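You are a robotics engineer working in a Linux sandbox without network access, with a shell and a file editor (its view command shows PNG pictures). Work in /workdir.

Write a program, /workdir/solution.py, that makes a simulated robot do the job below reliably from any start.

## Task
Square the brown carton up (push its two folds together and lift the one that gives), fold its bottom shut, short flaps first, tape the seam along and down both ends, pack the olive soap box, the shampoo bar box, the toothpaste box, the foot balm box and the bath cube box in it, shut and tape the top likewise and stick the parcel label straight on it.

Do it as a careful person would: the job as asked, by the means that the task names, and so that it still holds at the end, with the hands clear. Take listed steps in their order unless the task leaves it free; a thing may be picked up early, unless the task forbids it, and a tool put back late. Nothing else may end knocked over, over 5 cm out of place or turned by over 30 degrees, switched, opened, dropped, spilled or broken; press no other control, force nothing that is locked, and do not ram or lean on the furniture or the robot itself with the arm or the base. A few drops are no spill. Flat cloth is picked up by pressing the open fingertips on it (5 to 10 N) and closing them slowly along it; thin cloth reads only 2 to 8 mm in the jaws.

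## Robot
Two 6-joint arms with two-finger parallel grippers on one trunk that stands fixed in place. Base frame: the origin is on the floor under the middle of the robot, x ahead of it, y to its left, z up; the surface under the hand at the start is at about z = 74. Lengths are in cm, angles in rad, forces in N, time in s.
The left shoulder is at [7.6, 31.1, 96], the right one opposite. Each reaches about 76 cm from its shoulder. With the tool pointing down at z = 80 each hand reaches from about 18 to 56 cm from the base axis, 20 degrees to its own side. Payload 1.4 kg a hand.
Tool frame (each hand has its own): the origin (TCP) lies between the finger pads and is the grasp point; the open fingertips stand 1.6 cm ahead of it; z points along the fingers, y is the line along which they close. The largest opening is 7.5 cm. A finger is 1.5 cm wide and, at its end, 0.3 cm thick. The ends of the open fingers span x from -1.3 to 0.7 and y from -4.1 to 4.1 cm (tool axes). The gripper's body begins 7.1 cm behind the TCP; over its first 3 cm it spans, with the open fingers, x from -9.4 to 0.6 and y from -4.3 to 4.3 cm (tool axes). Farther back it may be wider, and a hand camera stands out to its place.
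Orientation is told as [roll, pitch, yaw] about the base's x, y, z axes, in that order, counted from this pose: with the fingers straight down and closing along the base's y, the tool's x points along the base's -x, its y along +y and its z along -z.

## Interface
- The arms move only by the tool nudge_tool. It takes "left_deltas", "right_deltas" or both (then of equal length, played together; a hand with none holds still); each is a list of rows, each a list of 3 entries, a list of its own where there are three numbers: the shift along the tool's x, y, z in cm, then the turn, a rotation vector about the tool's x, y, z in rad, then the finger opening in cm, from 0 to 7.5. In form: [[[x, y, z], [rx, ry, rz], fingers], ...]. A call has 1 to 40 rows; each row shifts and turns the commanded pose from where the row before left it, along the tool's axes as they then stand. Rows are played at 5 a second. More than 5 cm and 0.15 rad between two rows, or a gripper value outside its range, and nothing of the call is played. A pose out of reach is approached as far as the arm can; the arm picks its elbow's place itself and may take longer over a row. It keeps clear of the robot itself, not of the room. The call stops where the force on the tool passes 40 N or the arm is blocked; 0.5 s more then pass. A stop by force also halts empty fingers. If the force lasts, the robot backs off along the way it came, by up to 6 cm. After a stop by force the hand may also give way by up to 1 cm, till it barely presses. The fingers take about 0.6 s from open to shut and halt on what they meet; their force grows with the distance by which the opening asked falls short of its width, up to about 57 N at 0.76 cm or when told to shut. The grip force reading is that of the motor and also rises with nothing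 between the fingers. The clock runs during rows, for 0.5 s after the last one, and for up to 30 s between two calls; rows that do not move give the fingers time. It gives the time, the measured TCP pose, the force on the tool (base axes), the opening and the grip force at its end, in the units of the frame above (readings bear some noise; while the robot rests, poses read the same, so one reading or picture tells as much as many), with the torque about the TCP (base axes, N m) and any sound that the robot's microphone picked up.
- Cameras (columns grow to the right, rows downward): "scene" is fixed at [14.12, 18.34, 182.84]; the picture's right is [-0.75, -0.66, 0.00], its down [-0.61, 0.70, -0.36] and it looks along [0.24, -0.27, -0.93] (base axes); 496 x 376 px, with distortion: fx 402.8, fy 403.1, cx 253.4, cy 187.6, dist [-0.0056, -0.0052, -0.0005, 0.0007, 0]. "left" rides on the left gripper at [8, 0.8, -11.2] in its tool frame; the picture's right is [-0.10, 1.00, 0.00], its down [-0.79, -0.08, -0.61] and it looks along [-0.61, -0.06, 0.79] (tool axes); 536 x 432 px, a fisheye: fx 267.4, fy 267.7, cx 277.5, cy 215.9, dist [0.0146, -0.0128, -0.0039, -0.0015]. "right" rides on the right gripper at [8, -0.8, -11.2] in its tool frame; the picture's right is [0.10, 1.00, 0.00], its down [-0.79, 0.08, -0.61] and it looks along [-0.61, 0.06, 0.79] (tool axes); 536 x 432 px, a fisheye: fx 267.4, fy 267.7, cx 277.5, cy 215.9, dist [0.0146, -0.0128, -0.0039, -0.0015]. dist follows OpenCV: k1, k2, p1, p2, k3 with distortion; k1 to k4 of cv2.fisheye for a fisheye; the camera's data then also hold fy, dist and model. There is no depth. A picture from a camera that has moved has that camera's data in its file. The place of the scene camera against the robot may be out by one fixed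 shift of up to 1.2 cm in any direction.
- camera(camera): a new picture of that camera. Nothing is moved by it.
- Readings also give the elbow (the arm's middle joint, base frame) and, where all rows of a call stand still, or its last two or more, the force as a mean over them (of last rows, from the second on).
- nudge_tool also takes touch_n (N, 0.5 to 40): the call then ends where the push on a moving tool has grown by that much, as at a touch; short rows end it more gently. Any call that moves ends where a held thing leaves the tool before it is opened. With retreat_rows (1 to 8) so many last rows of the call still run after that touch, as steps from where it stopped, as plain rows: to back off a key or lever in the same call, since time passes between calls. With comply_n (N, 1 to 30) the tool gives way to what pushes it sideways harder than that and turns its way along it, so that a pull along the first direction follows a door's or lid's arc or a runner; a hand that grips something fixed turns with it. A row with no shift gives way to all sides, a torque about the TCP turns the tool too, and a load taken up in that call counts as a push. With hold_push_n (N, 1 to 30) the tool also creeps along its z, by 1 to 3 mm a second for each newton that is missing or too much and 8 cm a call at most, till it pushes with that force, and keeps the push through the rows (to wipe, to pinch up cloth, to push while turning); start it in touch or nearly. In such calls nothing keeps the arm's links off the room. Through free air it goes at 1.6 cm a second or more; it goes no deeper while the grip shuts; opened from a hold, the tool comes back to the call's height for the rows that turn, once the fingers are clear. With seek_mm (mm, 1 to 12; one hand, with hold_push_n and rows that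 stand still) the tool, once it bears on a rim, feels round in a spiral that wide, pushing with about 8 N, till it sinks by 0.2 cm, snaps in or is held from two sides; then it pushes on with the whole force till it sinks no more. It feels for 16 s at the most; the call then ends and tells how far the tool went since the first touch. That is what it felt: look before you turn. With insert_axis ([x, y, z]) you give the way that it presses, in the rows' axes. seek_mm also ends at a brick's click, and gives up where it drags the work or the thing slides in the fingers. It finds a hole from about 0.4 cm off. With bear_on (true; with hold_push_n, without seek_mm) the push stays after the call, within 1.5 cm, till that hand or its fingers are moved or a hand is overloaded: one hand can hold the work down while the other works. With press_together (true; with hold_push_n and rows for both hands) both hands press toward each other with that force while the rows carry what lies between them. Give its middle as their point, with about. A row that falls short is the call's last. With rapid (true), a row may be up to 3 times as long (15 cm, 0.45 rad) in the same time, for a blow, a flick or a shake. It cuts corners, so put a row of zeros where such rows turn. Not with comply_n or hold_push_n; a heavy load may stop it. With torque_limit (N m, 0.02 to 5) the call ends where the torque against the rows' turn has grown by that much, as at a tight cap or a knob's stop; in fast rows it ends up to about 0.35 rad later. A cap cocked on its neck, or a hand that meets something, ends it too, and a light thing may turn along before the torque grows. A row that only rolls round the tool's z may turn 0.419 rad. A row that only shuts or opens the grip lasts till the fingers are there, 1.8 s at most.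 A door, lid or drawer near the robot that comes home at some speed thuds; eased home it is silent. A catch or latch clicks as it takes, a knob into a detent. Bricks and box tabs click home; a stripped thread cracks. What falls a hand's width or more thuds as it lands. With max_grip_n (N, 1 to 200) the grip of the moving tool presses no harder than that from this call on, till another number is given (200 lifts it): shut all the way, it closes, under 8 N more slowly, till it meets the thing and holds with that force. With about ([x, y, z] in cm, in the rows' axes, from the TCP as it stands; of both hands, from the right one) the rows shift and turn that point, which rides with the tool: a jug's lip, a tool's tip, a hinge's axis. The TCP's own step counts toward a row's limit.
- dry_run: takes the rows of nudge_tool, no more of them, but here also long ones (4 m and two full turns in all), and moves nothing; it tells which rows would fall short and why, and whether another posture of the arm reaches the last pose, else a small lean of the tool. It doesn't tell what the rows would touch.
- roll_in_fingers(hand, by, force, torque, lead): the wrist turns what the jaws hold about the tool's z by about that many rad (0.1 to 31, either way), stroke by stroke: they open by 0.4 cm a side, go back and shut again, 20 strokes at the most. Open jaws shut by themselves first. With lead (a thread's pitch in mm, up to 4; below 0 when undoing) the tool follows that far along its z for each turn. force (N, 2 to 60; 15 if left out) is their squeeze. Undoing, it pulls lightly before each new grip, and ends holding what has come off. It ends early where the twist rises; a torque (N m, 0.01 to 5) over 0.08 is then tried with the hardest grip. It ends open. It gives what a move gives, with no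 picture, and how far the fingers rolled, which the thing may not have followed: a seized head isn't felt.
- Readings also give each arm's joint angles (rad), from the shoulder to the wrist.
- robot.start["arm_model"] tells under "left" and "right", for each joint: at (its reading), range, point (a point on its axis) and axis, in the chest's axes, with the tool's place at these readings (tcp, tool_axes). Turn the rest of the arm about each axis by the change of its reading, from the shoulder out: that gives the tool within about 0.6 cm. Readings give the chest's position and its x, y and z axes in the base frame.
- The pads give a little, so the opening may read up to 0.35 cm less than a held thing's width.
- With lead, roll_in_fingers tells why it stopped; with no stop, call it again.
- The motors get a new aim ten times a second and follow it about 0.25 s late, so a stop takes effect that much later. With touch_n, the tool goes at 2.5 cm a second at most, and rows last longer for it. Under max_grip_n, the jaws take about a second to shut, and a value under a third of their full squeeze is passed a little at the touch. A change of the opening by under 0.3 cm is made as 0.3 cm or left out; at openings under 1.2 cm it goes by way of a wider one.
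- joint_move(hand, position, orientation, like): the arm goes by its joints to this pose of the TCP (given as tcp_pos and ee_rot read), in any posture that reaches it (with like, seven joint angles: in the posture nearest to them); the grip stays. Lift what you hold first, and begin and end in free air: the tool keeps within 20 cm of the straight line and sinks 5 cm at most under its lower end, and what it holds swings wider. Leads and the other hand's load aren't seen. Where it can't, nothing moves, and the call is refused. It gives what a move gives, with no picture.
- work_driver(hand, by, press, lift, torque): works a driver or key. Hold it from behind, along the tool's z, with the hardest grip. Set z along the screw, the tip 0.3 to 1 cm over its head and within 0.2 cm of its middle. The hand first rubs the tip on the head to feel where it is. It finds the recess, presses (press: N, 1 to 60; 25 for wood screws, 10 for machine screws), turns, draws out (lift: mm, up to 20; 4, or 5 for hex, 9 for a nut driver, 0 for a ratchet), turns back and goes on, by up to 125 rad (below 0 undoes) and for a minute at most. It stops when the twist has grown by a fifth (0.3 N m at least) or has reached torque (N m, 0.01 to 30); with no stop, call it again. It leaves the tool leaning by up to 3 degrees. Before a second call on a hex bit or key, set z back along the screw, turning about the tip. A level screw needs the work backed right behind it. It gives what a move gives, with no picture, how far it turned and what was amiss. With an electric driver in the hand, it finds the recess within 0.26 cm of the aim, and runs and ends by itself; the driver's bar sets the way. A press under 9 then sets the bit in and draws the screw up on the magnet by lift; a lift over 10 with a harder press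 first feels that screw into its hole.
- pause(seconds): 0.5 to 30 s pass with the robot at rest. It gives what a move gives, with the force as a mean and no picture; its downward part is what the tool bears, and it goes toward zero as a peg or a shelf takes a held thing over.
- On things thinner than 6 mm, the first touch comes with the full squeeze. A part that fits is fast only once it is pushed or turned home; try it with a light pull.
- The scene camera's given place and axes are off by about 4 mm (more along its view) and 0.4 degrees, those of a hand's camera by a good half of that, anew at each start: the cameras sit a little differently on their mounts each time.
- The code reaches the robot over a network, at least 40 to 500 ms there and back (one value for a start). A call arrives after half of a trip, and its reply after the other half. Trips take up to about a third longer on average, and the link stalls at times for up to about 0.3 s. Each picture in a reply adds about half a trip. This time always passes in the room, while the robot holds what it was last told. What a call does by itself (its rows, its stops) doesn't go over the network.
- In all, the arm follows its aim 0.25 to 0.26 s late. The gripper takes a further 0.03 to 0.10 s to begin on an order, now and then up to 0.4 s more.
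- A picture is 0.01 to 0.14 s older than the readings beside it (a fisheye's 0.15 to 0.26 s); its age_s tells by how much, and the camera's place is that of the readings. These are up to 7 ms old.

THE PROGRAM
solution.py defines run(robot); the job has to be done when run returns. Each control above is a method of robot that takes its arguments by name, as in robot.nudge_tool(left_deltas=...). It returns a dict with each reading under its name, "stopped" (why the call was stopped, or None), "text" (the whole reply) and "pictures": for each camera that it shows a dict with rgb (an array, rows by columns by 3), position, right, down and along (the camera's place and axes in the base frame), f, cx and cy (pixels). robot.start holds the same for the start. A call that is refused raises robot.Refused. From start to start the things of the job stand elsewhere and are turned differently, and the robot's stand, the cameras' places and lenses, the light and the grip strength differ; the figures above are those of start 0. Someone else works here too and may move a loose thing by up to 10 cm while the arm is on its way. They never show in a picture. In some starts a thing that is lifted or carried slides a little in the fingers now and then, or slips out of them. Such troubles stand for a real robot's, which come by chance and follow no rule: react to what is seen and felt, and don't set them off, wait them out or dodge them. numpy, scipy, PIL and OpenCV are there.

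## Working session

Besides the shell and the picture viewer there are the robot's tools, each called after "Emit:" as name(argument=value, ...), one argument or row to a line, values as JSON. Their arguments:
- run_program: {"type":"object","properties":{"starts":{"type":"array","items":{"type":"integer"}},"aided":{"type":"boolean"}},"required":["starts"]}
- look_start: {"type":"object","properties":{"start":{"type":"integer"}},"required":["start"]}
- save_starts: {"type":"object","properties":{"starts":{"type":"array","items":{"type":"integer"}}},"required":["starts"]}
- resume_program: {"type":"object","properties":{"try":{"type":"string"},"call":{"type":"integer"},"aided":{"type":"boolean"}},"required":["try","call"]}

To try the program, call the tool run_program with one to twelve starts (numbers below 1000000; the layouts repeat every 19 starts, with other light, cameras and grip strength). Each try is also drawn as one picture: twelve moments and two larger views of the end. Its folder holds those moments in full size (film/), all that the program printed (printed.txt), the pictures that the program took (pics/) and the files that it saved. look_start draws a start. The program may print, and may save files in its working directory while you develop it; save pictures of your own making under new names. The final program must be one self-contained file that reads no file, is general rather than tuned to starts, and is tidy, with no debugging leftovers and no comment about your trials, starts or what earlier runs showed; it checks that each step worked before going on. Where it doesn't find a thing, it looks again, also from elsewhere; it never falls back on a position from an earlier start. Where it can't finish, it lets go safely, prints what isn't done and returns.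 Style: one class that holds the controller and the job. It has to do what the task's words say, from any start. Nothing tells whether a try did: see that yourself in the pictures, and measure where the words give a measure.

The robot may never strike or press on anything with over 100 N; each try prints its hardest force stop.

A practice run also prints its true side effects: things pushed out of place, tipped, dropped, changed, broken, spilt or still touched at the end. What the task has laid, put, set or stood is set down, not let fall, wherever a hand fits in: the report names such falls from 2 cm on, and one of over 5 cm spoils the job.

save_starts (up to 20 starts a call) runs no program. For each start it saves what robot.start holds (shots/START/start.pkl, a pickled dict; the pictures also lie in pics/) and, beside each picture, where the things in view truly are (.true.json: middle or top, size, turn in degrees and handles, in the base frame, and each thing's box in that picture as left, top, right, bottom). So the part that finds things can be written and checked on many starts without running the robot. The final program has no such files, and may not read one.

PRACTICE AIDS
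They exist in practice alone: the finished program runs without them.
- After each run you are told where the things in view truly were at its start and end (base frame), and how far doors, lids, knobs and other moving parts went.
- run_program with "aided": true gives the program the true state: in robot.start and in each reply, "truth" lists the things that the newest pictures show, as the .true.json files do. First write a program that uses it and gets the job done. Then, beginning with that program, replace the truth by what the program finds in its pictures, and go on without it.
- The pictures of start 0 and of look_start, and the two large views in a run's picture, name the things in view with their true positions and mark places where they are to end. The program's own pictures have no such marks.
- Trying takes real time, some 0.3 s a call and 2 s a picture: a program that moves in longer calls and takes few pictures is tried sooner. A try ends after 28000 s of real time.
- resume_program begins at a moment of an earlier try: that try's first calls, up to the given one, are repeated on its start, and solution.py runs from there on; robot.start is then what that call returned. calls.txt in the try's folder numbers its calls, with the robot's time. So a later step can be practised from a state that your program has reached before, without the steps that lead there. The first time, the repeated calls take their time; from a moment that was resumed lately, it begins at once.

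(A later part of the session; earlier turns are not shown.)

```bash
cd /workdir; cat src/a_head.py
```

```text
"""Makes up a flat carton, tapes its bottom, packs five boxes, tapes its top and labels it."""
import contextlib
import functools
import itertools
import re
from collections import namedtuple

import cv2
import numpy as np
from scipy import ndimage
from scipy.optimize import least_squares, minimize
from scipy.spatial.transform import Rotation

# ---- the robot (cm, N, rad; angles whose names end in _deg or that go to `turned` are degrees) ----
UP = np.array([0.0, 0.0, 1.0])
AHEAD = np.array([1.0, 0.0, 0.0])
SIDE = {"left": 1.0, "right": -1.0}
OTHER = {"left": "right", "right": "left"}
TOOL_DOWN = np.diag([-1.0, 1.0, -1.0])
LIMITS = np.array([[-2.58, 3.01], [-1.53, 2.05], [0.04, 3.05], [-1.53, 1.53], [0.04, 3.10], [-2.05, 2.05]])
STIFFNESS = np.array([80.0, 80.0, 80.0, 10.0, 10.0, 10.0]) * 100  # N cm / rad
MOST_LEAD = 11.0  # how far a command may lie beyond the tool before the arm counts as blocked
PARKED = np.array([-1.25, -0.1, 1.5, 1.35, 1.57, 0.0])
WORKING = np.array([0.0, 0.5, 1.7, 0.8, 1.57, 0.0])
SHOULDERS = {hand: np.array([6.0, 30.0 * side, 96.0]) for hand, side in SIDE.items()}
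TIP = np.array([-0.25, 0.0, 1.6])  # between the fingertips, tool axes
CAMERA = np.array([8.0, 0.0, -11.2])
TABLE = 74.0

# An arm: which side it is on, its shoulder, its true less its read joint angles, and how far its camera sits from
# its given place (tool axes).
Arm = namedtuple("Arm", "side shoulder offsets eye")
AS_READ = {hand: Arm(side, SHOULDERS[hand], np.zeros(6), np.zeros(3)) for hand, side in SIDE.items()}
# A tool pose with the finger opening, and the force that the tool is to put on things at its point `at`.
Aim = namedtuple("Aim", "p R gap push at", defaults=(None,) * 5)
Block = namedtuple("Block", "centre R half")
Load = namedtuple("Load", "balls centre weight")
# The carton: the middle of its walls; axes along its length, its width and up to the flaps that are next to be shut;
# the angle between its walls; whether the other end is shut; how far the next flaps are bent in, side by side.
Tube = namedtuple("Tube", "centre R shear shut flaps")
PLATE = Block(np.array([5.0, 0.0, 83.5]), np.eye(3), np.array([10.5, 40.5, 5.5]))  # on which the arms stand

# The postures (spin, forward, sideways) in which a hand's camera looks at the flat carton, where, and from how far.
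SIGHTINGS = ((180, 0, 0, 0, 0, 28), (120, 0, -25, 5, 6, 25), (90, 15, 0, -4, -4, 30), (90, 45, 25, 6, 0, 26),
             (150, 30, 25, 8, -4, 26), (180, -15, 0, 6, 10, 24), (210, 30, -25, 8, 12, 26), (270, 45, -25, 3, -3, 27),
             (270, 15, 0, -5, 6, 30), (240, 0, 25, 0, 0, 26), (180, 15, 0, 12, 20, 32))

# ---- the things ----
LONG, WIDE, FLAP, CARD = 11.5, 8.0, 8.0, 0.35  # the carton's half length and half width inside, a flap, the card
HINGE = (4.7, 5.1)  # the creases of the short and the long flaps, from the middle of the walls
CARTON = ("carton", "walls", "short flaps", "long flaps")
BOXES = {"olive soap box": (8.2, 5.4, 3.0), "shampoo bar box": (5.8, 5.6, 3.0), "toothpaste box": (12.5, 3.6, 3.0),
         "foot balm box": (5.2, 5.0, 3.6), "bath cube box": (8.5, 4.6, 3.2)}
# Where the boxes go, in this order: how far toward the carton's left end, on which side of its middle, the inner
# edge's distance from that, how far the box leans when it is let go, and on how high a box it lies.
PLACES = {"shampoo bar box": (-7.3, 1, 1.0, 24, 0), "foot balm box": (-7.5, -1, 0.7, 14, 0),
          "olive soap box": (0.7, 1, 1.1, 22, 0), "bath cube box": (0.6, -1, 0.7, 12, 0),
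          "toothpaste box": (-3.5, 1, 1.6, 12, 3.0)}
GUN_GRIP = np.array([-5.6, -1.66, -0.3])  # in the gun's axes: x to its nose, y to its roll, z off its side plate
GUN_ROLLER = np.array([14.15, -4.8, 0.0])
GUN_BALLS = np.array([(x, -1.66, 0, 1.8) for x in (-14, -11.5, -9)] + [(14.15, -4.8, z, 1.2) for z in (-1.7, 0, 1.7)]
                     + [(3.7 + 2.6 * np.cos(a), 1.05 + 2.6 * np.sin(a), 0, 2.8) for a in np.arange(6) * np.pi / 3]
                     + [(10.5, -3.3, z, 1.6) for z in (-1.4, 1.4)])
# Where the carton lies or stands, and its yaw: to be squared up, for its short flaps, for the tape, to be packed.
SITES = {"flat": (44.5, -11.0, -101), "fold": (41.0, -4.0, -90), "tape": (40.5, -7.0, -31), "pack": (40.0, 0.0, -41)}
LABEL = (11.4, 7.6, 0.02)


class Trouble(Exception):
    """A step that could not be done."""


class NoWay(Trouble):
    """A step for which the arms have no posture; nothing has been moved."""


def unit(v):
    v = np.asarray(v, float)
    return v / np.linalg.norm(v, axis=-1, keepdims=True)


def turned(axis, degrees):
    return cv2.Rodrigues(unit(axis) * np.radians(degrees))[0]


def rotvec(R):
    return Rotation.from_matrix(R).as_rotvec()


def heading(degrees):
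    return np.array([np.cos(np.radians(degrees)), np.sin(np.radians(degrees)), 0.0])


def bearing(v):
    return float(np.degrees(np.arctan2(v[1], v[0])))


def wrapped(degrees, period=360.0):
    return (degrees + period / 2) % period - period / 2


def frame(z, x):
    """Axes with this z, and x as near the given one as can be."""
    z = unit(z)
    x = unit(np.asarray(x, float) - np.dot(x, z) * z)
    return np.column_stack([x, np.cross(z, x), z])


def leaning(toward, degrees, x):
    """Axes of a tool that points down, but by so many degrees toward a level direction."""
    return frame(unit(toward) * np.sin(np.radians(degrees)) - UP * np.cos(np.radians(degrees)), x)


def tilted(spin, forward, sideways, ahead=AHEAD):
    """Axes of a tool with its x spun from a level direction, that points so far along it and to the left of it."""
    down = frame(-UP, turned(UP, spin) @ ahead)
    return turned(ahead, sideways) @ turned(np.cross(ahead, UP), forward) @ down


def blended(a, b, t):
    return a @ cv2.Rodrigues(rotvec(a.T @ b) * t)[0]


def graded(values, best=0.0, per=np.inf):
    """Values to choose from, each with a cost that grows away from the best."""
    return [(abs(value - best) / per, value) for value in values]


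def choices(*lists):
    return sorted(((sum(cost for cost, _ in pick), tuple(value for _, value in pick))
                   for pick in itertools.product(*lists)), key=lambda choice: choice[0])


FLAP_POSTURES = choices(graded(range(90, 271, 15), 180, 300), graded(range(0, 51, 10), 40, 50),
                        graded(range(-45, 46, 15), 0, 60))


def fingertip(point, R, gap=None, push=None, at=TIP):
    """The aim that puts the tool's point `at` on `point`."""
    return Aim(np.asarray(point, float) - R @ at, R, gap, push, at)


def dot(a, b):
    return np.sum(a * b, axis=-1)


def inverse_kinematics(arm, p, R):
    """Joint angles for tool poses, and how far they are from any limit (below zero: out of reach)."""
    s, x, z = arm.side, R[..., 0], R[..., 2]
    w = p - 4.4 * x - 16.62 * z - arm.shoulder
    swing = np.arctan2(w[..., 1], w[..., 0])
    out = np.stack([np.cos(swing), np.sin(swing), 0 * swing], -1)
    pitch = (np.arctan2(dot(z, out), z[..., 2]) + np.pi / 2) % (2 * np.pi) - np.pi / 2
    r = dot(w, out) - 2.0 - 7.4 * np.sin(pitch)
    h = w[..., 2] - 7.4 * np.cos(pitch)
    upper, fore, crank = 26.4, np.hypot(6.0, 24.5), np.arctan2(6.0, 24.5)
    span = np.hypot(r, h)
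    bend = np.arccos(np.clip((span ** 2 - upper ** 2 - fore ** 2) / (2 * upper * fore), -1, 1))
    shoulder = np.arctan2(r, h) - np.arctan2(fore * np.sin(bend), upper + fore * np.cos(bend))
    across = np.cos(pitch)[..., None] * out - np.sin(pitch)[..., None] * UP
    q = np.stack([-s * swing, shoulder, bend + crank, pitch - shoulder - bend - crank,
                  np.arccos(np.clip(-s * dot(z, np.cross(UP, out)), -1, 1)),
                  -s * np.arctan2(dot(np.cross(across, x), z), dot(across, x))], -1) - arm.offsets
    stretch = np.minimum((upper + fore - span) / 10, 0.64 * (q[..., 2] - crank) * np.abs(q[..., 2] - crank))
    stops = np.minimum(q - LIMITS[:, 0], LIMITS[:, 1] - q).min(-1)
    return q, np.minimum.reduce([stops, stretch, np.sin(q[..., 4]) - 0.12])


def chain(arm, q):
    """Points and axes of the six joints, and the tool's pose, for joint angles."""
    s, q = arm.side, (q + arm.offsets)[..., None]
    swing = -s * q[..., 0, :]
    out = np.concatenate([np.cos(swing), np.sin(swing), 0 * swing], -1)
    side = np.cross(UP, out)

    def along(angle):
        return np.sin(angle) * out + np.cos(angle) * UP

    fore = q[..., 1, :] + q[..., 2, :]
    pitch = fore + q[..., 3, :]
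    base = arm.shoulder + 0 * out
    shoulder = base + 2 * out
    elbow = shoulder + 26.4 * along(q[..., 1, :])
    knuckle = elbow + 24.5 * along(fore) - 6 * along(fore + np.pi / 2)
    wrist = knuckle + 7.4 * along(pitch)
    across = along(pitch + np.pi / 2)
    z = -s * np.cos(q[..., 4, :]) * side + np.sin(q[..., 4, :]) * along(pitch)
    x = np.cos(q[..., 5, :]) * across - s * np.sin(q[..., 5, :]) * np.cross(z, across)
    points = np.stack([base, shoulder, elbow, knuckle, wrist, wrist], -2)
    axes = np.stack([-s * UP + 0 * out, side, side, side, -s * across, -s * z], -2)
    return points, axes, wrist + 4.4 * x + 16.62 * z, np.stack([x, np.cross(z, x), z], -1)


def joint_torques(arm, q, point, force):
    points, axes = chain(arm, q)[:2]
    return np.cross(axes, point - points) @ force


def hand_balls(gap):
    """The gripper with its camera as balls (x, y, z, radius) in tool axes."""
    balls = [(-4.4, 0, z, 3.0) for z in (-11.5, -14.5, -17.5)]
    balls += [(x, y, -8.0, 1.6) for x in (-7.9, -5.6, -3.2, -0.9) for y in (-3.3, -1.1, 1.1, 3.3)]
    balls += [(9.0, 0, -11.7, 1.8), (6.5, 0, -12.5, 1.2), (4.0, 0, -13.0, 1.5), (1.2, 0, -13.5, 1.9)]
    for z, back, thick in ((1.3, -1.1, 0.4), (0.2, -1.9, 0.7), (-1.0, -3.0, 1.0), (-2.4, -4.3, 1.5),
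                           (-4.0, -5.9, 2.3), (-5.6, -8.6, 3.0)):
        r = thick / 2
        for x in np.linspace(back + r, 0.6 - r, 2 if z > 0 else 3):
            balls += [(x, side * (gap / 2 + r), z, r) for side in (-1, 1)]
    return np.array(balls)


def arm_balls(arm, q, tool):
    """Centres and radii of balls that cover an arm and what is given in its tool axes."""
    points, axes, p, R = chain(arm, q)
    shoulder, elbow, knuckle, wrist = (points[..., k, :] for k in (1, 2, 3, 4))
    outward = arm.side * axes[..., 4, :]
    crank = np.cross(unit(knuckle - elbow), axes[..., 2, :])
    links = [(shoulder + (elbow - shoulder) * t, 4.5) for t in (0.4, 0.6, 0.8, 1.0)]
    links += [(elbow + (knuckle - elbow) * t + crank * 5 * (1 - t), 4.0) for t in (0.15, 0.35, 0.55, 0.7, 0.85, 1.0)]
    links += [(wrist, 3.7), (wrist + 4.0 * outward, 3.9), (wrist + 7.0 * outward, 3.9)]
    centres = np.concatenate([np.stack([c for c, _ in links], -2),
                              p[..., None, :] + tool[:, :3] @ np.swapaxes(R, -1, -2)], -2)
    return centres, np.concatenate([[r for _, r in links], tool[:, 3]])


def block_distance(block, points):
    beyond = np.abs((points - block.centre) @ block.R) - block.half
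    return np.linalg.norm(np.maximum(beyond, 0), axis=-1) + np.minimum(beyond.max(-1), 0)


def body_gap(aim, blocks):
    """How far the gripper's body keeps from these blocks."""
    balls = hand_balls(aim.gap)
    balls = balls[balls[:, 2] < -6]
    return min((block_distance(block, aim.p + balls[:, :3] @ aim.R.T) - balls[:, 3]).min() for block in blocks)


def side_of(tube, k):
    """The middle of a wall's upper crease, and the way out of the wall. Sides 0 and 2 are the carton's ends."""
    slant = heading(tube.shear)
    sign = 1 if k < 2 else -1
    out = sign * (np.array([0.0, 1.0, 0.0]) if k % 2 else np.cross(slant, UP))
    middle = sign * (WIDE * slant if k % 2 else LONG * AHEAD) + out * CARD / 2
    return tube.centre + tube.R @ (middle + HINGE[k % 2] * UP), tube.R @ out


def flap_of(tube, k, bent=None, end=1):
    """A flap at the upper end (1) or the lower one (-1)."""
    crease, out = side_of(tube, k)
    axis = end * tube.R[:, 2]
    R = turned(np.cross(out, axis), tube.flaps[k] if bent is None else bent) @ frame(axis, out)
    crease = crease + (1 - end) * HINGE[k % 2] * axis
    return Block(crease + R[:, 2] * FLAP / 2, R, np.array([CARD / 2, (WIDE, LONG)[k % 2] - CARD, FLAP / 2]))


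def panels(tube):
    """The four walls, the four lower flaps and the four upper ones."""
    walls = [Block(crease - HINGE[k % 2] * tube.R[:, 2], frame(tube.R[:, 2], out),
                   np.array([CARD / 2, (WIDE, LONG)[k % 2], HINGE[k % 2]]))
             for k, (crease, out) in enumerate(side_of(tube, k) for k in range(4))]
    return walls + [flap_of(tube, k, 90 * tube.shut, -1) for k in range(4)] + [flap_of(tube, k) for k in range(4)]


def corners(blocks):
    signs = np.array(list(itertools.product((-1, 1), repeat=3)))
    return np.vstack([block.centre + (signs * block.half) @ block.R.T for block in blocks])


def on_table(tube, lift=0.0):
    return tube._replace(centre=tube.centre + (TABLE + lift - corners(panels(tube))[:, 2].min()) * UP)


def tumbled(tube):
    """The other ways in which a carton can rest when it has rolled over its long edges."""
    ways = [on_table(tube._replace(R=turned(tube.R[:, 0], angle) @ tube.R)) for angle in (90, 180, 270)]
    return [way for way in ways if tube.shut or way.R[2, 2] > -0.5]


def part_shut(tube):
    """A standing carton with its upper flaps at each stage of being shut."""
    first, second = (bent if 50 < bent < 105 else 90 for bent in tube.flaps[::2])
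    stages = [(0, 0, 0, 0), (first, 0, second, 0), (90, 50, 90, 0), (90, 0, 90, 50), (90, 50, 90, 50), (90, 90, 90, 90)]
    return [on_table(tube._replace(flaps=flaps)) for flaps in stages]


def outline(blocks, step=2.0):
    """Points along all edges of these blocks."""
    points = []
    for block in blocks:
        for axis in range(3):
            line = np.linspace(-1, 1, int(2 * block.half[axis] / step) + 2)
            grid = np.meshgrid(*(line if k == axis else (-1, 1) for k in range(3)))
            points.append(block.centre + (np.stack(grid, -1).reshape(-1, 3) * block.half) @ block.R.T)
    return np.vstack(points)
```

```bash
cd /workdir; cat src/b_sight.py
```

```text
# ---- pictures ----
# A picture: its tint (log of red and of blue over green) and its light (log), both against the table's grey;
# the camera's place, axes (columns: right, down, along) and lens; the balls that cover the robot's arms.
View = namedtuple("View", "tint light position R lens balls")
TINTS = {"card": (0.21, -0.32), "tape": (0.42, -0.60), "handle": (-0.30, 0.32), "olive soap box": (-0.38, -0.41),
         "shampoo bar box": (-0.44, -0.04), "foot balm box": (0.52, -0.70), "bath cube box": (0.26, 0.47)}
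SHEET = Block(np.array([8.6, 0.0, 86.1]), turned([0, 1, 0], 35.6), np.array([0.1, 21.0, 14.85]))  # the leaflet


def developed(picture, balls):
    logs = np.log(cv2.GaussianBlur(np.asarray(picture["rgb"], np.float32), (0, 0), 0.6) + 6)
    tint, light = logs[..., [0, 2]] - logs[..., [1]], logs.mean(-1)
    u, _, v = np.linalg.svd(np.column_stack([picture[axis] for axis in ("right", "down", "along")]))
    lens = (np.array([picture["f"], picture.get("fy", picture["f"])]), np.array([picture["cx"], picture["cy"]]),
            np.array(picture.get("dist", np.zeros(5)), float), picture.get("model") == "fisheye")
    view = View(tint, light, np.array(picture["position"], float), u @ v, lens, balls)
    pale = (light > 3.9) & (np.abs(tint - [0.05, -0.07]).max(-1) < 0.16)
    if not lens[3]:
        pale &= shadow_of(view, [level_block(48, -12, TABLE, (56, 120, 0))]) > 0
    counts, reds, blues = np.histogram2d(*tint[pale].T, bins=60, range=[[-0.3, 0.3]] * 2)
    red, blue = np.unravel_index(ndimage.gaussian_filter(counts, 1.5).argmax(), counts.shape)
    tint -= np.array([reds[red], blues[blue]], np.float32) + 0.005
    grey = pale & (np.abs(tint).max(-1) < 0.04)
    return view._replace(tint=tint, light=light - (np.median(light[grey]) if grey.any() else 4.8))


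def through_lens(lens, local):
    """The pixels of points that are given in the camera's axes."""
    focal, centre, k, fisheye = lens
    if fisheye:
        r = np.hypot(local[..., 0], local[..., 1]) + 1e-9
        angle = np.minimum(np.arctan2(r, local[..., 2]), 1.35)
        return local[..., :2] * (angle * np.polyval([*k[3::-1], 1], angle ** 2) / r)[..., None] * focal + centre
    x, y = (np.clip(local[..., axis] / np.maximum(local[..., 2], 1e-3), -1.5, 1.5) for axis in (0, 1))
    rr = x * x + y * y
    stretch = 1 + rr * (k[0] + rr * (k[1] + rr * k[4])) + 2 * k[2] * y + 2 * k[3] * x
    return np.stack([x * stretch + k[3] * rr, y * stretch + k[2] * rr], -1) * focal + centre


def project(view, points):
    return through_lens(view.lens, (points - view.position) @ view.R)


def sight_lines(view, pixels):
    focal, centre, _, fisheye = view.lens
    flat = (pixels - centre) / focal
    for _ in range(4):
        r = np.linalg.norm(flat, axis=-1, keepdims=True) + 1e-9
        local = np.concatenate([flat * np.sin(r) / r, np.cos(r)] if fisheye else [flat, 1 + 0 * r], -1)
        flat = flat + (pixels - through_lens(view.lens, local)) / focal
    return unit(local) @ view.R.T


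def at_height(view, pixels, z):
    lines = sight_lines(view, np.asarray(pixels, float))
    return view.position + lines * (z - view.position[2]) / np.minimum(lines[..., 2:], -0.05)


def sampled(image, pixels, outside=0.0):
    return ndimage.map_coordinates(image, np.moveaxis(pixels[..., ::-1], -1, 0), order=1, cval=outside)


def likeness(view, colour):
    """How much each pixel has of a colour, from 0 to 1."""
    if colour == "white":
        return np.clip((view.light - 0.05) / 0.3, 0, 1) * (np.abs(view.tint).max(-1) < 0.22)
    if colour == "pale":
        steps, size = np.uint8(np.clip(60 * view.light + 180, 0, 255)), 161 if view.lens[3] else 45
        around = np.maximum(cv2.medianBlur(steps, size), cv2.morphologyEx(steps, cv2.MORPH_OPEN, np.ones((size // 2,) * 2)))
        shade = np.clip(((np.float32(steps) - around) / 60 - 0.05) / 0.25, 0, 1) * (np.abs(view.tint).max(-1) < 0.16)
        return cv2.morphologyEx(shade, cv2.MORPH_CLOSE, np.ones((size // 30 * 2 + 1,) * 2))
    if colour == "print":
        paper = np.float32(likeness(view, "white"))
        sheet = cv2.morphologyEx(paper, cv2.MORPH_CLOSE, cv2.getStructuringElement(cv2.MORPH_ELLIPSE, (21, 21)))
        return sheet * np.clip(cv2.GaussianBlur(sheet - paper, (0, 0), 12) / 0.08 - 0.6, 0, 1)
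    if colour == "dark":
        return np.clip((-0.3 - view.light) / 0.5, 0, 1)
    tint = np.array(TINTS[colour], np.float32)
    share = view.tint @ tint / (tint @ tint)
    astray = np.abs(view.tint @ [-tint[1], tint[0]]) / (tint @ tint) / np.maximum(share, 0.5)
    return np.clip(1.25 * share - 0.15, 0, 1) * np.clip(2.2 - 4 * astray, 0, 1)


def first_hits(blocks, eye, lines):
    """For each sight line: how far it goes, the block that it meets (-1: none), and the normal of that face."""
    centres, axes, halves = (np.array(part) for part in zip(*blocks))
    origins = np.einsum("mi,mij->mj", eye - centres, axes)
    ways = np.einsum("ni,mij->nmj", lines, axes) + 1e-12
    spans = np.abs(halves / ways)
    entries = -origins / ways - spans
    far = entries.max(-1)
    far[(far > (entries + 2 * spans).min(-1)) | (far < 0)] = 1e4
    rows, met = np.arange(len(lines)), far.argmin(1)
    return far[rows, met], np.where(far[rows, met] < 1e4, met, -1), axes[met, :, entries[rows, met].argmax(-1)]


def in_sight(view, points, screens=()):
    """Which points lie in the picture and are hidden neither by the arms nor by these blocks."""
    pixels, off = project(view, points), points - view.position
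    far, size = np.linalg.norm(off, axis=1), np.array(view.light.shape[::-1])
    seen = (pixels > 3).all(1) & (pixels < size - 4).all(1) & (off @ view.R[:, 2] > 0.45 * far)
    centres, radii = view.balls[:, :3] - view.position, view.balls[:, 3]
    ahead = unit(off) @ centres.T
    seen &= ~((ahead > 0) & (ahead < far[:, None]) & (dot(centres, centres) - ahead ** 2 < radii ** 2)).any(1)
    return seen & (first_hits(screens, view.position, unit(off))[0] > far - 0.3) if len(screens) else seen


def visible_edges(view, blocks, colours, screens):
    """Points on the edges that show: their blocks, their places in them, the way across each edge in the picture,
    and whether that way leads out of the block's colour."""
    owners, places, ways = [], [], []
    for owner, block in enumerate(blocks):
        step = 5 * np.linalg.norm(block.centre - view.position) / view.lens[0][0]
        for axis in np.flatnonzero(block.half > 0.3 * step):
            count = int(min(2 * block.half[axis] / step + 2, 24))
            grid = np.meshgrid(*(np.linspace(-1, 1, 2 * count + 1)[1::2] if k == axis else (-1, 1) for k in range(3)))
            places.append(np.stack(grid, -1).reshape(-1, 3))
            owners += [owner] * 4 * count
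            ways += [block.R[:, axis]] * 4 * count
    owners, places = np.array(owners), np.vstack(places)
    points = placed(blocks, owners, places)
    pixels, far = project(view, points), np.linalg.norm(points - view.position, axis=1)
    along = project(view, points + 0.1 * np.array(ways)) - pixels
    across = unit(along[:, ::-1] * [1, -1] + 1e-9)
    (far_a, a, face_a), (far_b, b, face_b) = (
        first_hits(blocks, view.position, sight_lines(view, pixels + side * 0.3 * across)) for side in (1, -1))
    kinds = np.array([*colours, ""])
    rim = (kinds[a] == kinds[owners]) != (kinds[b] == kinds[owners])
    fold = (a >= 0) & (b >= 0) & ((np.abs(dot(face_a, face_b)) < 0.9) | (np.abs(far_a - far_b) > 1.5))
    keep = (rim | fold) & (np.minimum(far_a, far_b) > far - 0.6) & in_sight(view, points, screens)
    return owners[keep], places[keep], (across * np.where(kinds[a] == kinds[owners], -1, 1)[:, None])[keep], rim[keep]


def placed(blocks, owners, places):
    centres, axes, halves = (np.array(part)[owners] for part in zip(*blocks))
    return centres + np.einsum("nij,nj->ni", axes, places * halves)


Fit = namedtuple("Fit", "values covariance support count")


def fit_edges(model, colours, mean, spread, screens=(), folds=0.5, rounds=5):
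    """The values at which a model's edges lie on those of a picture. `model` gives the view and blocks of these
    colours for any values, which are known beforehand by their mean and spread."""
    values = mean = np.asarray(mean, float)
    prior, shades = np.diag(np.square(spread)), {colour: likeness(model(mean)[0], colour) for colour in set(colours)}
    steps, known = 0.02 * np.sqrt(np.diag(prior)), np.linalg.inv(prior)
    for level in np.geomspace(1.0, 0.06, rounds):
        view, blocks = model(values)
        owners, places, across, rim = visible_edges(view, blocks, colours, screens)
        if len(owners) < 8:
            return Fit(mean, prior, 0.0, 0)
        points = placed(blocks, owners, places)
        pixels, far = project(view, points), np.median(np.linalg.norm(points - view.position, axis=1))
        shifts = [model(values + step) for step in np.diag(steps)]
        levers = np.column_stack([dot(project(v, placed(b, owners, places)) - pixels, across) for v, b in shifts]) / steps
        widths = np.clip(level * np.sqrt(dot(levers @ prior, levers)), 1.0, 25.0)
        offsets = np.arange(-int(2.5 * widths.max()) - 3, int(2.5 * widths.max()) + 3.1, 0.5)
        line = pixels[:, None] + offsets[:, None] * across[:, None]
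        strength = np.abs(ndimage.gaussian_filter1d(sampled(view.light, line), 1.5, order=1))
        strength = folds * strength / (strength + 0.04) * (strength / ndimage.maximum_filter1d(strength + 1e-6, 7)) ** 2
        for colour, shade in shades.items():
            mine = rim & (np.array(colours)[owners] == colour)
            fall = np.maximum(-ndimage.gaussian_filter1d(sampled(shade, line[mine]), 2.0, order=1), 0)
            strength[mine] = np.minimum(fall / 0.11, 1.3) ** 2 + 0.4 * strength[mine]
        change = np.zeros(len(mean))
        for narrowing in np.geomspace(1.0, 0.4, 8):
            width = np.maximum(widths * narrowing, 0.9)[:, None]
            mass = strength ** 2 * np.exp(-0.5 * ((offsets - (levers @ change)[:, None]) / width) ** 2)
            total = mass.sum(1) + 1e-9
            weights = total / (total + 0.8) / (1.5 * (width[:, 0] ** 2 + 0.2))
            covariance = np.linalg.inv(levers.T * weights @ levers + known)
            change = covariance @ (levers.T @ (weights * (mass @ offsets) / total) + known @ (mean - values))
        values = values + change
        near = np.abs(offsets - (levers @ change)[:, None]) < max(1.1, 0.17 * view.lens[0][0] / far)
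        support, count = np.minimum((strength * near).max(1), 0.7)[rim].sum() / 0.7 / max(rim.sum(), 1), int(rim.sum())
    return Fit(values, covariance, support, count)


def level_block(x, y, z, size, yaw=0.0):
    return Block(np.array([x, y, z], float), turned(UP, yaw), np.array(size, float) / 2)


def moved(blocks, x, y, yaw, z=0.0):
    R = turned(UP, yaw)
    return [Block(R @ block.centre + [x, y, z], R @ block.R, block.half) for block in blocks]


def stances(name):
    """The length, width and height of a box for each face that it may have come to rest on."""
    if name not in BOXES or name == "toothpaste box":
        return [BOXES.get(name)]
    long, wide, thick = BOXES[name]
    return [(long, wide, thick), (long, thick, wide), (wide, thick, long)][:2 + (long > 6)]


def looks_of(name, size=None):
    """A thing's parts by colour, from the lowest up, as it lies at the origin."""
    if name == "toothpaste box":
        return [("pale", [level_block(0, 0, TABLE + BOXES[name][2], (*BOXES[name][:2], 0.02))])]
    if name in BOXES:
        return [(name, bulk_of(name, size))]
    if name == "gun":
        roll, hub = ([level_block(3.7, 1.05, z, (wide, 0.27 * wide, high), yaw) for yaw in range(0, 180, 30)]
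                     for wide, z, high in ((10.4, 76.9, 4.9), (6.9, 79.4, 0.1)))
        handle = [level_block(-8.9, -1.66, 76.9, size) for size in ((12.8, 2.2, 2.5), (12.8, 1.4, 3.3))]
        return [("handle", handle), ("tape", roll), ("handle", hub)]
    if name == "feeder":
        return [("dark", [level_block(2.6, 0, 77.7, (11.8, 12, 7.4))]), ("white", [level_block(0, 0, 81.5, LABEL)])]
    if name == "label":
        return [("white", [level_block(0, 0, TABLE + 2 * HINGE[1] + CARD, LABEL)])]
    if name == "leaflet":
        return [("print", [SHEET])]
    return [("card", [level_block(0, 0, 74.5, (39, 26, 1.0))])]


def bulk_of(name, size=None):
    """The room that a thing takes up, as it lies at the origin."""
    if name in BOXES:
        size = size or BOXES[name]
        return [level_block(0, 0, TABLE + size[2] / 2, size)]
    if name == "leaflet":
        return [Block(np.array([8.6, 0.0, 86.1]), turned([0, 1, 0], 35.6), np.array([1.8, 22.5, 17.0]))]
    nose = [level_block(11.5, -3.6, 76.9, (7.6, 4.0, 5.8), -20)] if name == "gun" else []
    return [block for _, blocks in looks_of(name) for block in blocks][:8] + nose


def onto(view, points, z):
    """Where the sight lines to these points meet a level plane."""
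    return view.position + (points - view.position) * (z - view.position[2]) / (points[..., 2:] - view.position[2])


def from_above(view, image, z, middle, reach, screens):
    """A picture laid onto a level plane, three pixels a centimetre, and where the table is in sight through it."""
    across = np.arange(-reach, reach, 1 / 3)
    points = np.stack(np.broadcast_arrays(middle[0] + across, middle[1] + across[:, None], z), -1)
    seen = in_sight(view, onto(view, points[1::3, 1::3].reshape(-1, 3), TABLE), screens).reshape(len(points[1::3]), -1)
    seen = cv2.resize(seen.astype(np.float32), points.shape[:2], interpolation=cv2.INTER_NEAREST)
    return cv2.remap(image.astype(np.float32), project(view, points).astype(np.float32), None, cv2.INTER_LINEAR), seen


def search(view, parts, middle, reach, yaws, screens, askew=180):
    """Where within reach of a place a thing's parts best match a picture: how well, and the thing's x, y and yaw.
    It faces the robot to within `askew` degrees."""
    z = parts[-1][1][0].centre[2]

    def shadows(blocks, yaw):
        return [onto(view, corners([block]), z)[:, :2] - middle for block in moved(blocks, *middle, yaw)]

    radius = int(max(np.abs(shadows(blocks, yaw)).max() for _, blocks in parts for yaw in yaws)) + 3
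    across = np.arange(-reach - radius, reach + radius, 1 / 3)
    bearings = np.degrees(np.arctan2(middle[1] + across[:, None], middle[0] + across))
    nearness = np.hypot(across[:, None], across) / reach
    layers = [from_above(view, likeness(view, colour), z, middle, reach + radius, screens) for colour, _ in parts]
    found = []
    for yaw in yaws:
        score, masks = 0, np.zeros((len(parts), 6 * radius + 1, 6 * radius + 1), np.uint8)
        for mask, (_, blocks) in zip(masks, parts):
            for shadow in shadows(blocks, yaw):
                cv2.fillConvexPoly(mask, cv2.convexHull(np.int32(24 * (shadow + radius))), 1, shift=3)
        for k, (shade, seen) in enumerate(layers):
            ring = cv2.dilate(masks[k], cv2.getStructuringElement(cv2.MORPH_ELLIPSE, (11, 11)))
            alike = masks[[j > k or colour == parts[k][0] for j, (colour, _) in enumerate(parts)]]
            for sign, kernel in ((1, masks[k] & ~masks[k + 1:].any(0)), (-1, ring & ~alike.any(0))):
                total, weight = (cv2.filter2D(layer, -1, np.float32(kernel / max(kernel.sum(), 1)), borderType=cv2.BORDER_CONSTANT)
                                 for layer in (shade * seen, seen))
                score = score + sign * (total + 0.02 * (1 - sign)) / (weight + 0.04) * np.clip(2.5 * weight, 0, 1)
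        score *= (np.abs(wrapped(bearings - yaw)) <= askew) * (nearness <= 1) * (1 - 0.1 * nearness ** 2)
        row, column = np.unravel_index(score.argmax(), score.shape)
        found.append((float(score.max()) / len(parts), middle[0] + across[column], middle[1] + across[row], yaw))
    return max(found)


def table_outline(view, known, yaw):
    """The corners of what shows of the table, or is known to lie on it; of a rectangle round that, if its yaw is known."""
    grey = (np.abs(cv2.GaussianBlur(view.tint, (0, 0), 1.5)).max(-1) < 0.035) & (np.abs(view.light + 0.13) < 0.35)
    shade, seen = from_above(view, grey, TABLE, (45, -10), 70, ())
    regions = ndimage.label(ndimage.binary_opening(shade * seen > 0.5, iterations=5))[0]
    largest = regions == 1 + np.bincount(regions.ravel())[1:].argmax()
    points = np.array([*np.argwhere(largest)[:, ::-1] / 3 + [45 - 70, -10 - 70], *known])
    if yaw is not None:
        axes = turned(UP, yaw)[:2, :2]
        points = np.array(list(itertools.product(*zip((points @ axes).min(0), (points @ axes).max(0))))) @ axes.T
    return cv2.convexHull(np.float32(points))


def shadow_of(view, blocks):
    """The pixels of the scene camera that these blocks cover."""
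    mask = np.zeros(view.light.shape, np.uint8)
    for outline_ in project(view, corners(blocks)).reshape(-1, 8, 2):
        cv2.fillConvexPoly(mask, cv2.convexHull(np.int32(8 * outline_)), 1, shift=3)
    return mask


def card_evidence(view, others):
    """For each pixel of the scene camera: 1 where it shows the carton, -1 where it does not, 0 where there is no telling."""
    hidden = cv2.dilate(shadow_of(view, others), np.ones((5, 5), np.uint8))
    for pixel, ball in zip(project(view, view.balls[:, :3]), view.balls):
        size = view.lens[0][0] * ball[3] / max((ball[:3] - view.position) @ view.R[:, 2], 10)
        cv2.circle(hidden, tuple(np.int32(pixel).tolist()), int(size), 1, -1)
    coloured = np.clip(np.linalg.norm(view.tint, axis=-1) / 0.1 - 2.2, 0, 1)
    return np.float32(2 * np.maximum(likeness(view, "card"), 0.75 * coloured) - 1) * (1 - hidden)


def match_carton(view, evidence, tube, reach):
    """Shifts a carton by up to `reach` to where it covers most of the evidence. Gives that sum, and the carton."""
    mask = shadow_of(view, panels(tube))
    x, y, wide, high = cv2.boundingRect(mask)
    if not wide:
        return -np.inf, tube
    slack = int(reach * view.lens[0][0] / np.linalg.norm(tube.centre - view.position))
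    window = np.pad(evidence, slack)[y:y + high + 2 * slack, x:x + wide + 2 * slack]
    _, best, _, shift = cv2.minMaxLoc(cv2.matchTemplate(window, np.float32(mask[y:y + high, x:x + wide]), cv2.TM_CCORR))
    return best, tube._replace(centre=at_height(view, project(view, tube.centre) + shift - slack, tube.centre[2]))
```

```bash
cd /workdir; cat src/c_motion.py
```

```text
class CartonPacker:
    """The controller of the two arms, and the job."""

    def __init__(self, robot):
        self.robot = robot
        self.last = robot.start
        self.random = np.random.default_rng(1)
        self.held, self.carrying = dict.fromkeys(SIDE), dict.fromkeys(SIDE)
        self.arms = dict(AS_READ)
        self.aim, self.sent = {hand: Aim(gap=self.opening(hand)) for hand in SIDE}, {}
        for hand in SIDE:
            self.take_up(hand)
        self.blocks = {"robot": [Block(np.array([0.0, 0.0, 80.0]), np.eye(3), np.array([16.0, 40.0, 10.0])),
                                 Block(np.array([-7.0, 0.0, 140.0]), np.eye(3), np.array([5.0, 5.0, 50.0]))]}
        self.carton = self.table = self.spots = self.gun_home = None
        self.poses, self.sizes, self.parked, self.packed = {}, dict(BOXES), dict.fromkeys(SIDE, PARKED), []
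        self.tries, self.creased, self.roller_offset = 0, False, 0.0

    # ---------------------------------------------------------------- moving the arms

    def read_joints(self, hand):
        R = Rotation.from_euler("xyz", self.last[hand + "_ee_rot"]).as_matrix() @ TOOL_DOWN
        return inverse_kinematics(AS_READ[hand], np.array(self.last[hand + "_tcp_pos"], float), R)[0]

    def pose(self, hand):
        """The tool's pose, as far as it is known."""
        return chain(self.arms[hand], self.read_joints(hand))[2:]

    def point(self, hand, at=TIP):
        p, R = self.pose(hand)
        return p + R @ at

    def opening(self, hand):
        return float(self.last[hand + "_finger_gap"])

    def take_up(self, hand, reset=True):
        """Goes on from where the hand stands; `reset`: as the robot's own commanded pose does."""
        self.aim[hand] = Aim(*self.pose(hand), self.aim[hand].gap, np.zeros(3), TIP)
        if reset:
            self.sent[hand] = self.command(hand, self.aim[hand])

    def command(self, hand, aim):
        """The pose to ask for, so that the soft joints give the aim under its push and the held weight."""
        arm, load, torque = self.arms[hand], self.held[hand], np.zeros(6)
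        q = inverse_kinematics(arm, aim.p, aim.R)[0]
        if aim.push is not None and np.any(aim.push):
            torque += joint_torques(arm, q, aim.p + aim.R @ (TIP if aim.at is None else aim.at), aim.push)
        if load:
            torque += joint_torques(arm, q, aim.p + aim.R @ load.centre, load.weight * UP)
        if torque.any():
            torque *= min(1.0, MOST_LEAD / max(np.linalg.norm(chain(arm, q + torque / STIFFNESS)[2] - aim.p), 1.0))
        return chain(AS_READ[hand], q + torque / STIFFNESS)[2:]

    def felt(self, hand, at=TIP):
        """The force that the tool puts on things at its point `at`, from how far the joints have given."""
        arm, load, q, (p, R) = self.arms[hand], self.held[hand], self.read_joints(hand), self.pose(hand)
        torque = (inverse_kinematics(AS_READ[hand], *self.sent[hand])[0] - q) * STIFFNESS
        if load:
            torque -= joint_torques(arm, q, p + R @ load.centre, load.weight * UP)
        trust = 1 / np.array([50.0, 50.0, 50.0, 8.0, 8.0, 8.0])
        levers = joint_torques(arm, q, p + R @ at, np.eye(3))
        return np.linalg.lstsq(levers * trust[:, None], torque * trust, rcond=None)[0]

    def completed(self, hand, path):
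        """The path from the present aim on, with what each aim leaves open filled in."""
        full = [self.aim[hand]]
        for aim in [path] if isinstance(path, Aim) else path:
            before = full[-1]
            full.append(Aim(before.p if aim.p is None else np.asarray(aim.p, float),
                            before.R if aim.R is None else aim.R,
                            before.gap if aim.gap is None else aim.gap,
                            np.zeros(3) if aim.push is None else np.asarray(aim.push, float),
                            before.at if aim.at is None else aim.at))
        return full

    @staticmethod
    def between(a, b, t):
        R = blended(a.R, b.R, t)
        point = (1 - t) * (a.p + a.R @ b.at) + t * (b.p + b.R @ b.at)
        return Aim(point - R @ b.at, R, b.gap, (1 - t) * a.push + t * b.push, b.at)

    def move(self, left=None, right=None, step=3.0, turn=0.11, rest=0, **options):
        """Takes one hand or both through their aims, leg by leg together."""
        paths = {hand: self.completed(hand, path) for hand, path in (("left", left), ("right", right))
                 if path is not None}
        legs = max(len(path) for path in paths.values()) - 1
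        counts = np.ones(legs, int)
        for hand, path in paths.items():
            path += [path[-1]] * (legs + 1 - len(path))
            poses = [self.sent[hand]] + [self.command(hand, aim) for aim in path[1:]]
            for k, (a, b) in enumerate(zip(poses, poses[1:])):
                size = max(np.linalg.norm(b[0] - a[0]) / step, np.linalg.norm(rotvec(a[1].T @ b[1])) / turn)
                counts[k] = max(counts[k], int(np.ceil(size - 1e-6)))
        rows = {}
        for hand, path in paths.items():
            aims = [self.between(a, b, (k + 1) / n) for a, b, n in zip(path, path[1:], counts) for k in range(n)]
            rows[hand] = [(aim, self.command(hand, aim)) for aim in aims + [aims[-1]] * rest]
            if min(self.reach(hand, *zip(*(pose for _, pose in rows[hand]))), self.solved(hand, aims)[1].min()) < -0.005:
                raise Trouble(f"the {hand} arm does not reach far enough")
        for first in range(0, int(counts.sum()) + rest, 40):
            if self.play({hand: r[first:first + 40] for hand, r in rows.items()}, options):
                return False
        return True

    def play(self, rows, options):
        """One call of the robot. Tells whether it ended early."""
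        deltas = {}
        for hand, steps in rows.items():
            p, R = self.sent[hand]
            deltas[hand + "_deltas"] = []
            for aim, (next_p, next_R) in steps:
                shift, twist = R.T @ (next_p - p), rotvec(R.T @ next_R)
                shift *= min(1.0, 4.95 / max(np.linalg.norm(shift), 1e-9))
                twist *= min(1.0, 0.149 / max(np.linalg.norm(twist), 1e-9))
                deltas[hand + "_deltas"].append([shift.tolist(), twist.tolist(), min(float(aim.gap), 7.5)])
                p, R = p + R @ shift, R @ Rotation.from_rotvec(twist).as_matrix()
            self.aim[hand], self.sent[hand] = steps[-1][0], (p, R)
        self.last = self.robot.nudge_tool(**deltas, **options)
        short, stop = re.search(r".*out of reach.*", self.last["text"]), self.last["stopped"] or ""
        lost = [(hand, self.carrying[hand][0]) for hand in SIDE if self.carrying[hand] and f"({hand} hand): the held" in stop]
        for hand, _ in lost:
            self.held[hand] = self.carrying[hand] = None
        for hand in SIDE if stop else rows if short else ():
            self.take_up(hand)
        if lost or short:
            raise Trouble(f"the {lost[0][1]} has slipped out of the fingers" if lost else "a move fell short: " + short.group())
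        return bool(stop)

    def wait(self, seconds):
        self.last = self.robot.pause(seconds=seconds)

    def fingers(self, hand, gap, rest=3, **options):
        self.move(**{hand: self.aim[hand]._replace(gap=gap)}, rest=rest, **options)

    def come_down(self, hand):
        """Makes up for the height that the joints' friction has left a hand short of its aim."""
        high = self.pose(hand)[0][2] - self.aim[hand].p[2]
        if high > 0.6:
            with contextlib.suppress(Trouble):
                self.move(**{hand: self.shifted(hand, -min(high, 1.5) * UP)})
            print("      came down", F([high, self.pose(hand)[0][2] - self.aim[hand].p[2] - min(high, 1.5)], 2))  #dbg

    def shifted(self, hand, by, gap=None):
        """The present aim, shifted and without its push."""
        return Aim(self.aim[hand].p + by, self.aim[hand].R, gap)

    # ---------------------------------------------------------------- keeping clear of things

    def tool_balls(self, hand, gap=None):
        load = self.held[hand]
        if load:
            return np.vstack([hand_balls(self.opening(hand)), load.balls])
        return hand_balls(self.aim[hand].gap if gap is None else gap)

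    @contextlib.contextmanager
    def unloaded(self, hand):
        """For planning how to set down what a hand holds."""
        load, self.held[hand] = self.held[hand], None
        try:
            yield
        finally:
            self.held[hand] = load

    def solved(self, hand, aims):
        """The joint angles for these aims, and how far they are from any limit."""
        return inverse_kinematics(self.arms[hand], np.array([aim.p for aim in aims]), np.array([aim.R for aim in aims]))

    @staticmethod
    def reach(hand, places, axes):
        """How far from any limit these commands keep."""
        return inverse_kinematics(AS_READ[hand], np.array(places), np.array(axes))[1].min()

    def joints(self, hand):
        return self.solved(hand, [self.aim[hand]])[0][0]

    def arms_apart(self, hand, q, other_q, gap=None, other_gap=None):
        mine, my_radii = arm_balls(self.arms[hand], q, self.tool_balls(hand, gap))
        its, its_radii = arm_balls(self.arms[OTHER[hand]], other_q, self.tool_balls(OTHER[hand], other_gap))
        squares = (dot(mine, mine)[..., :, None] + dot(its, its)[..., None, :]
                   - 2 * mine @ np.swapaxes(its, -1, -2))
        return (np.sqrt(np.maximum(squares, 0)) - my_radii[:, None] - its_radii).min((-1, -2)) - 1.5

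    def clearance(self, hand, q, gap=None, ignore=()):
        """The least distance of the arm at these joint angles from the table, the things and the robot."""
        centres, radii = arm_balls(self.arms[hand], q, self.tool_balls(hand, gap))
        distance = np.full(centres.shape[:-1], 99.0) if "table" in ignore else centres[..., 2] - TABLE
        for name, blocks in self.blocks.items():
            if name not in ignore:
                for block in blocks:
                    distance = np.minimum(distance, block_distance(block, centres))
        least = (distance - radii).min(-1)
        own = np.linalg.norm(centres[..., 13:, None, :] - centres[..., None, :8, :], axis=-1)
        least = np.minimum(least, (own - radii[13:, None] - radii[:8]).min((-1, -2)) + 1.0)
        if "arm" not in ignore:
            least = np.minimum(least, self.arms_apart(hand, q, self.joints(OTHER[hand]), gap))
        return least

    def rate(self, hand, aims, ignore=(), gap=None):
        """How well the arm reaches all these aims (rad), and how clear it keeps there (cm)."""
        q, margins = self.solved(hand, aims)
        reach = margins.min()
        if len(q) > 1 and np.abs(np.diff(q[:, 3:], axis=0)).max() > 2.0:
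            reach = -1.0
        if reach < 0.02:
            return reach, -99.0
        if any(aim.push is not None for aim in aims):
            reach = min(reach, self.reach(hand, *zip(*(self.command(hand, aim) for aim in aims))))
        return reach, self.clearance(hand, q, aims[0].gap if gap is None else gap, ignore).min()

    def ranked(self, hand, plan, options, ignore=(), need=0.3, enough=2.5, count=1):
        """The options whose aims, as `plan` gives them, cost least, are well reached and keep clear."""
        found = []
        for cost, option in options:
            if len(found) == count and -cost <= found[-1][0]:
                break
            aims = plan(hand, *option)
            reach, clear = self.rate(hand, aims, ignore)
            if reach > 0.03 and clear >= need:
                found.append((-cost - 4 * max(0.25 - reach, 0) - 0.5 * max(enough - clear, 0), option, aims))
                found = sorted(found, key=lambda f: -f[0])[:count]
        return found

    def choose(self, hands, plan, options, what, **rules):
        """The best hand and option."""
        found = [(score, hand, option) for hand in hands
                 for score, option, _ in self.ranked(hand, plan, options, **rules)]
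        if not found:
            raise NoWay(f"there is no way to {what}")
        print("   choose", what, re.sub(r"np.float64.([-0-9]+(.[0-9]{1,2})?)[0-9]*.", r"\1", str(found)))  #dbg
        return max(found, key=lambda f: f[0])[1:]

    def choose_pair(self, plan, options, what, ignore=(), count=12, **rules):
        """An option for each hand, such that the arms keep apart while they go through them together."""
        options = options if isinstance(options, dict) else dict.fromkeys(SIDE, options)
        found = {hand: [(score, option, self.solved(hand, aims)[0], aims[0].gap) for score, option, aims in
                        self.ranked(hand, plan, options[hand], (*ignore, "arm"), count=count, **rules)] for hand in SIDE}
        best, best_score = None, -np.inf
        for left, right in itertools.product(found["left"], found["right"]):
            if left[0] + right[0] > best_score:
                apart = self.arms_apart("left", left[2], right[2], left[3], right[3]).min()
                score = left[0] + right[0] - 0.5 * max(2.0 - apart, 0)
                if apart > 0 and score > best_score:
                    best, best_score = {"left": left[1], "right": right[1]}, score
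        if not best:
            raise NoWay(f"there is no way to {what}")
        print("   pair", what, round(best_score, 2), best, [F(self.rate(h, plan(h, *best[h]), (*ignore, "arm")), 2) for h in SIDE])  #dbg
        return best

    def route(self, hand, goal, gap, ignore):
        """Joint angles of a free way from where the arm is to the goal."""
        start = self.joints(hand)
        at_ends = self.clearance(hand, np.array([start, goal]), gap, ignore)

        def line(a, b):
            return np.linspace(a, b, int(np.abs(b - a).max() / 0.04) + 2)

        def spare(q):
            off = np.abs(q[:, None] - np.array([start, goal])).max(-1)
            return self.clearance(hand, q, gap, ignore) - np.minimum(3.0, (at_ends - 0.3 + 4 * off).min(-1))

        def free(a, b):
            return spare(line(a, b)).min() >= 0

        straight = line(start, goal)
        arch = np.abs(np.sin(np.linspace(0, np.pi, len(straight))))[:, None] ** 0.6 * [0, -1, 0, 0, 0, 0]
        ways = [way for way in (straight + rise * min(len(straight) / 15, 1) * arch for rise in (0, 0.14, 0.3))
                if spare(way).min() >= 0 and way[:, 1].min() > LIMITS[1, 0]]
        if ways:
            return max(ways, key=lambda way: np.minimum(spare(way), 4.0).mean())
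        usual = np.array([[-1.6, -0.9, 0.3, -9, 0.3, -9], [1.3, 1.2, 2.4, 9, 2.8, 9], start, goal])
        low = np.maximum(LIMITS[:, 0] + 0.05, usual.min(0))
        high = np.minimum(LIMITS[:, 1] - 0.05, usual.max(0) + 0.15)
        trees = [[(start, None)], [(goal, None)]]
        for k in range(1500):
            tree, facing = trees[k % 2], trees[1 - k % 2]
            target = self.random.uniform(low, high)
            if k % 4 < 2:
                near = tree[self.random.integers(len(tree))][0]
                target = np.clip(near + self.random.normal([0, -0.25, -0.1, 0.1, 0, 0], 0.25), low, high)
            parent = min(tree, key=lambda node: np.linalg.norm(node[0] - target))
            q = parent[0] + (target - parent[0]) * min(1.0, 0.7 / np.linalg.norm(target - parent[0]))
            if not free(parent[0], q):
                continue
            tree.append((q, parent))
            across = min(facing, key=lambda node: np.linalg.norm(node[0] - q))
            if free(q, across[0]):
                halves = []
                for node in (tree[-1], across)[::1 if k % 2 == 0 else -1]:
                    halves.append([])
                    while node:
                        halves[-1].append(node[0])
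                        node = node[1]
                way = np.vstack([line(a, b)[:-1] for a, b in itertools.pairwise(halves[0][::-1] + halves[1])] + [goal])
                for _ in range(30):
                    a, b = sorted(self.random.integers(len(way), size=2))
                    if b > a + 2 and free(way[a], way[b]):
                        way = np.vstack([way[:a], line(way[a], way[b]), way[b + 1:]])
                return way
        raise Trouble(f"the {hand} arm finds no free way")

    def paced(self, hand, way, count=None):
        """So many joint angles along a way that the tool goes evenly, a row each."""
        p, R = chain(self.arms[hand], way)[2:]
        turns = np.linalg.norm(rotvec(np.swapaxes(R[:-1], 1, 2) @ R[1:]), axis=1)
        sizes = np.maximum.reduce([np.linalg.norm(np.diff(p, axis=0), axis=1) / 3.8, turns / 0.125,
                                   np.abs(np.diff(way, axis=0)).max(1) / 0.2])
        gone = np.concatenate([[0], np.cumsum(sizes + 1e-6)])
        marks = np.linspace(0, gone[-1], (count or int(gone[-1]) + 1) + 1)[1:]
        return np.column_stack([np.interp(marks, gone, angles) for angles in way.T])

    def travel(self, left=None, right=None, ignore=(), rest=0):
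        """Takes one hand or both through free air to their aims."""
        aims = {hand: self.completed(hand, aim)[-1] for hand, aim in (("left", left), ("right", right))
                if aim is not None}
        goals = {}
        for hand, aim in aims.items():
            goals[hand], margin = inverse_kinematics(self.arms[hand], aim.p, aim.R)
            if margin < 0:
                raise Trouble(f"the {hand} arm does not reach far enough")
        gaps = {hand: max(aim.gap, self.aim[hand].gap) for hand, aim in aims.items()}
        both = len(aims) == 2
        ways = {hand: self.route(hand, goals[hand], gaps[hand], tuple(ignore) + ("arm",) * both) for hand in aims}
        count = max(len(self.paced(hand, way)) for hand, way in ways.items())
        ways = {hand: self.paced(hand, way, count) for hand, way in ways.items()}
        if both:
            apart = self.arms_apart("left", ways["left"], ways["right"])
            if apart.min() < min(3.0, apart[0] - 0.3, apart[-1] - 0.3):
                order = sorted(aims, key=lambda h: -self.arms_apart(h, goals[h], self.joints(OTHER[h])))
                for hand in order:
                    self.travel(**{hand: aims[hand]}, ignore=ignore, rest=rest)
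                return
        paths = {hand: [Aim(p, R, aims[hand].gap, None, np.zeros(3)) for p, R in zip(*chain(self.arms[hand], way)[2:])]
                 for hand, way in ways.items()}
        if not self.move(**paths, step=4.9, turn=0.148, rest=rest):
            raise Trouble("an arm met something on its way")

    def is_parked(self, hand):
        return np.abs(self.joints(hand) - self.parked[hand]).max() < 0.1

    def park(self, *hands):
        away = [hand for hand in hands or SIDE if not self.is_parked(hand)]
        if away:
            self.travel(**{hand: Aim(*chain(self.arms[hand], self.parked[hand])[2:]) for hand in away})
        for hand in away:
            if np.linalg.norm(self.pose(hand)[0] - self.aim[hand].p) > 2.5:
                self.wait(1)
                print("!! RESYNC", hand, F(self.pose(hand)[0] - self.aim[hand].p))  #dbg
                self.take_up(hand)
```

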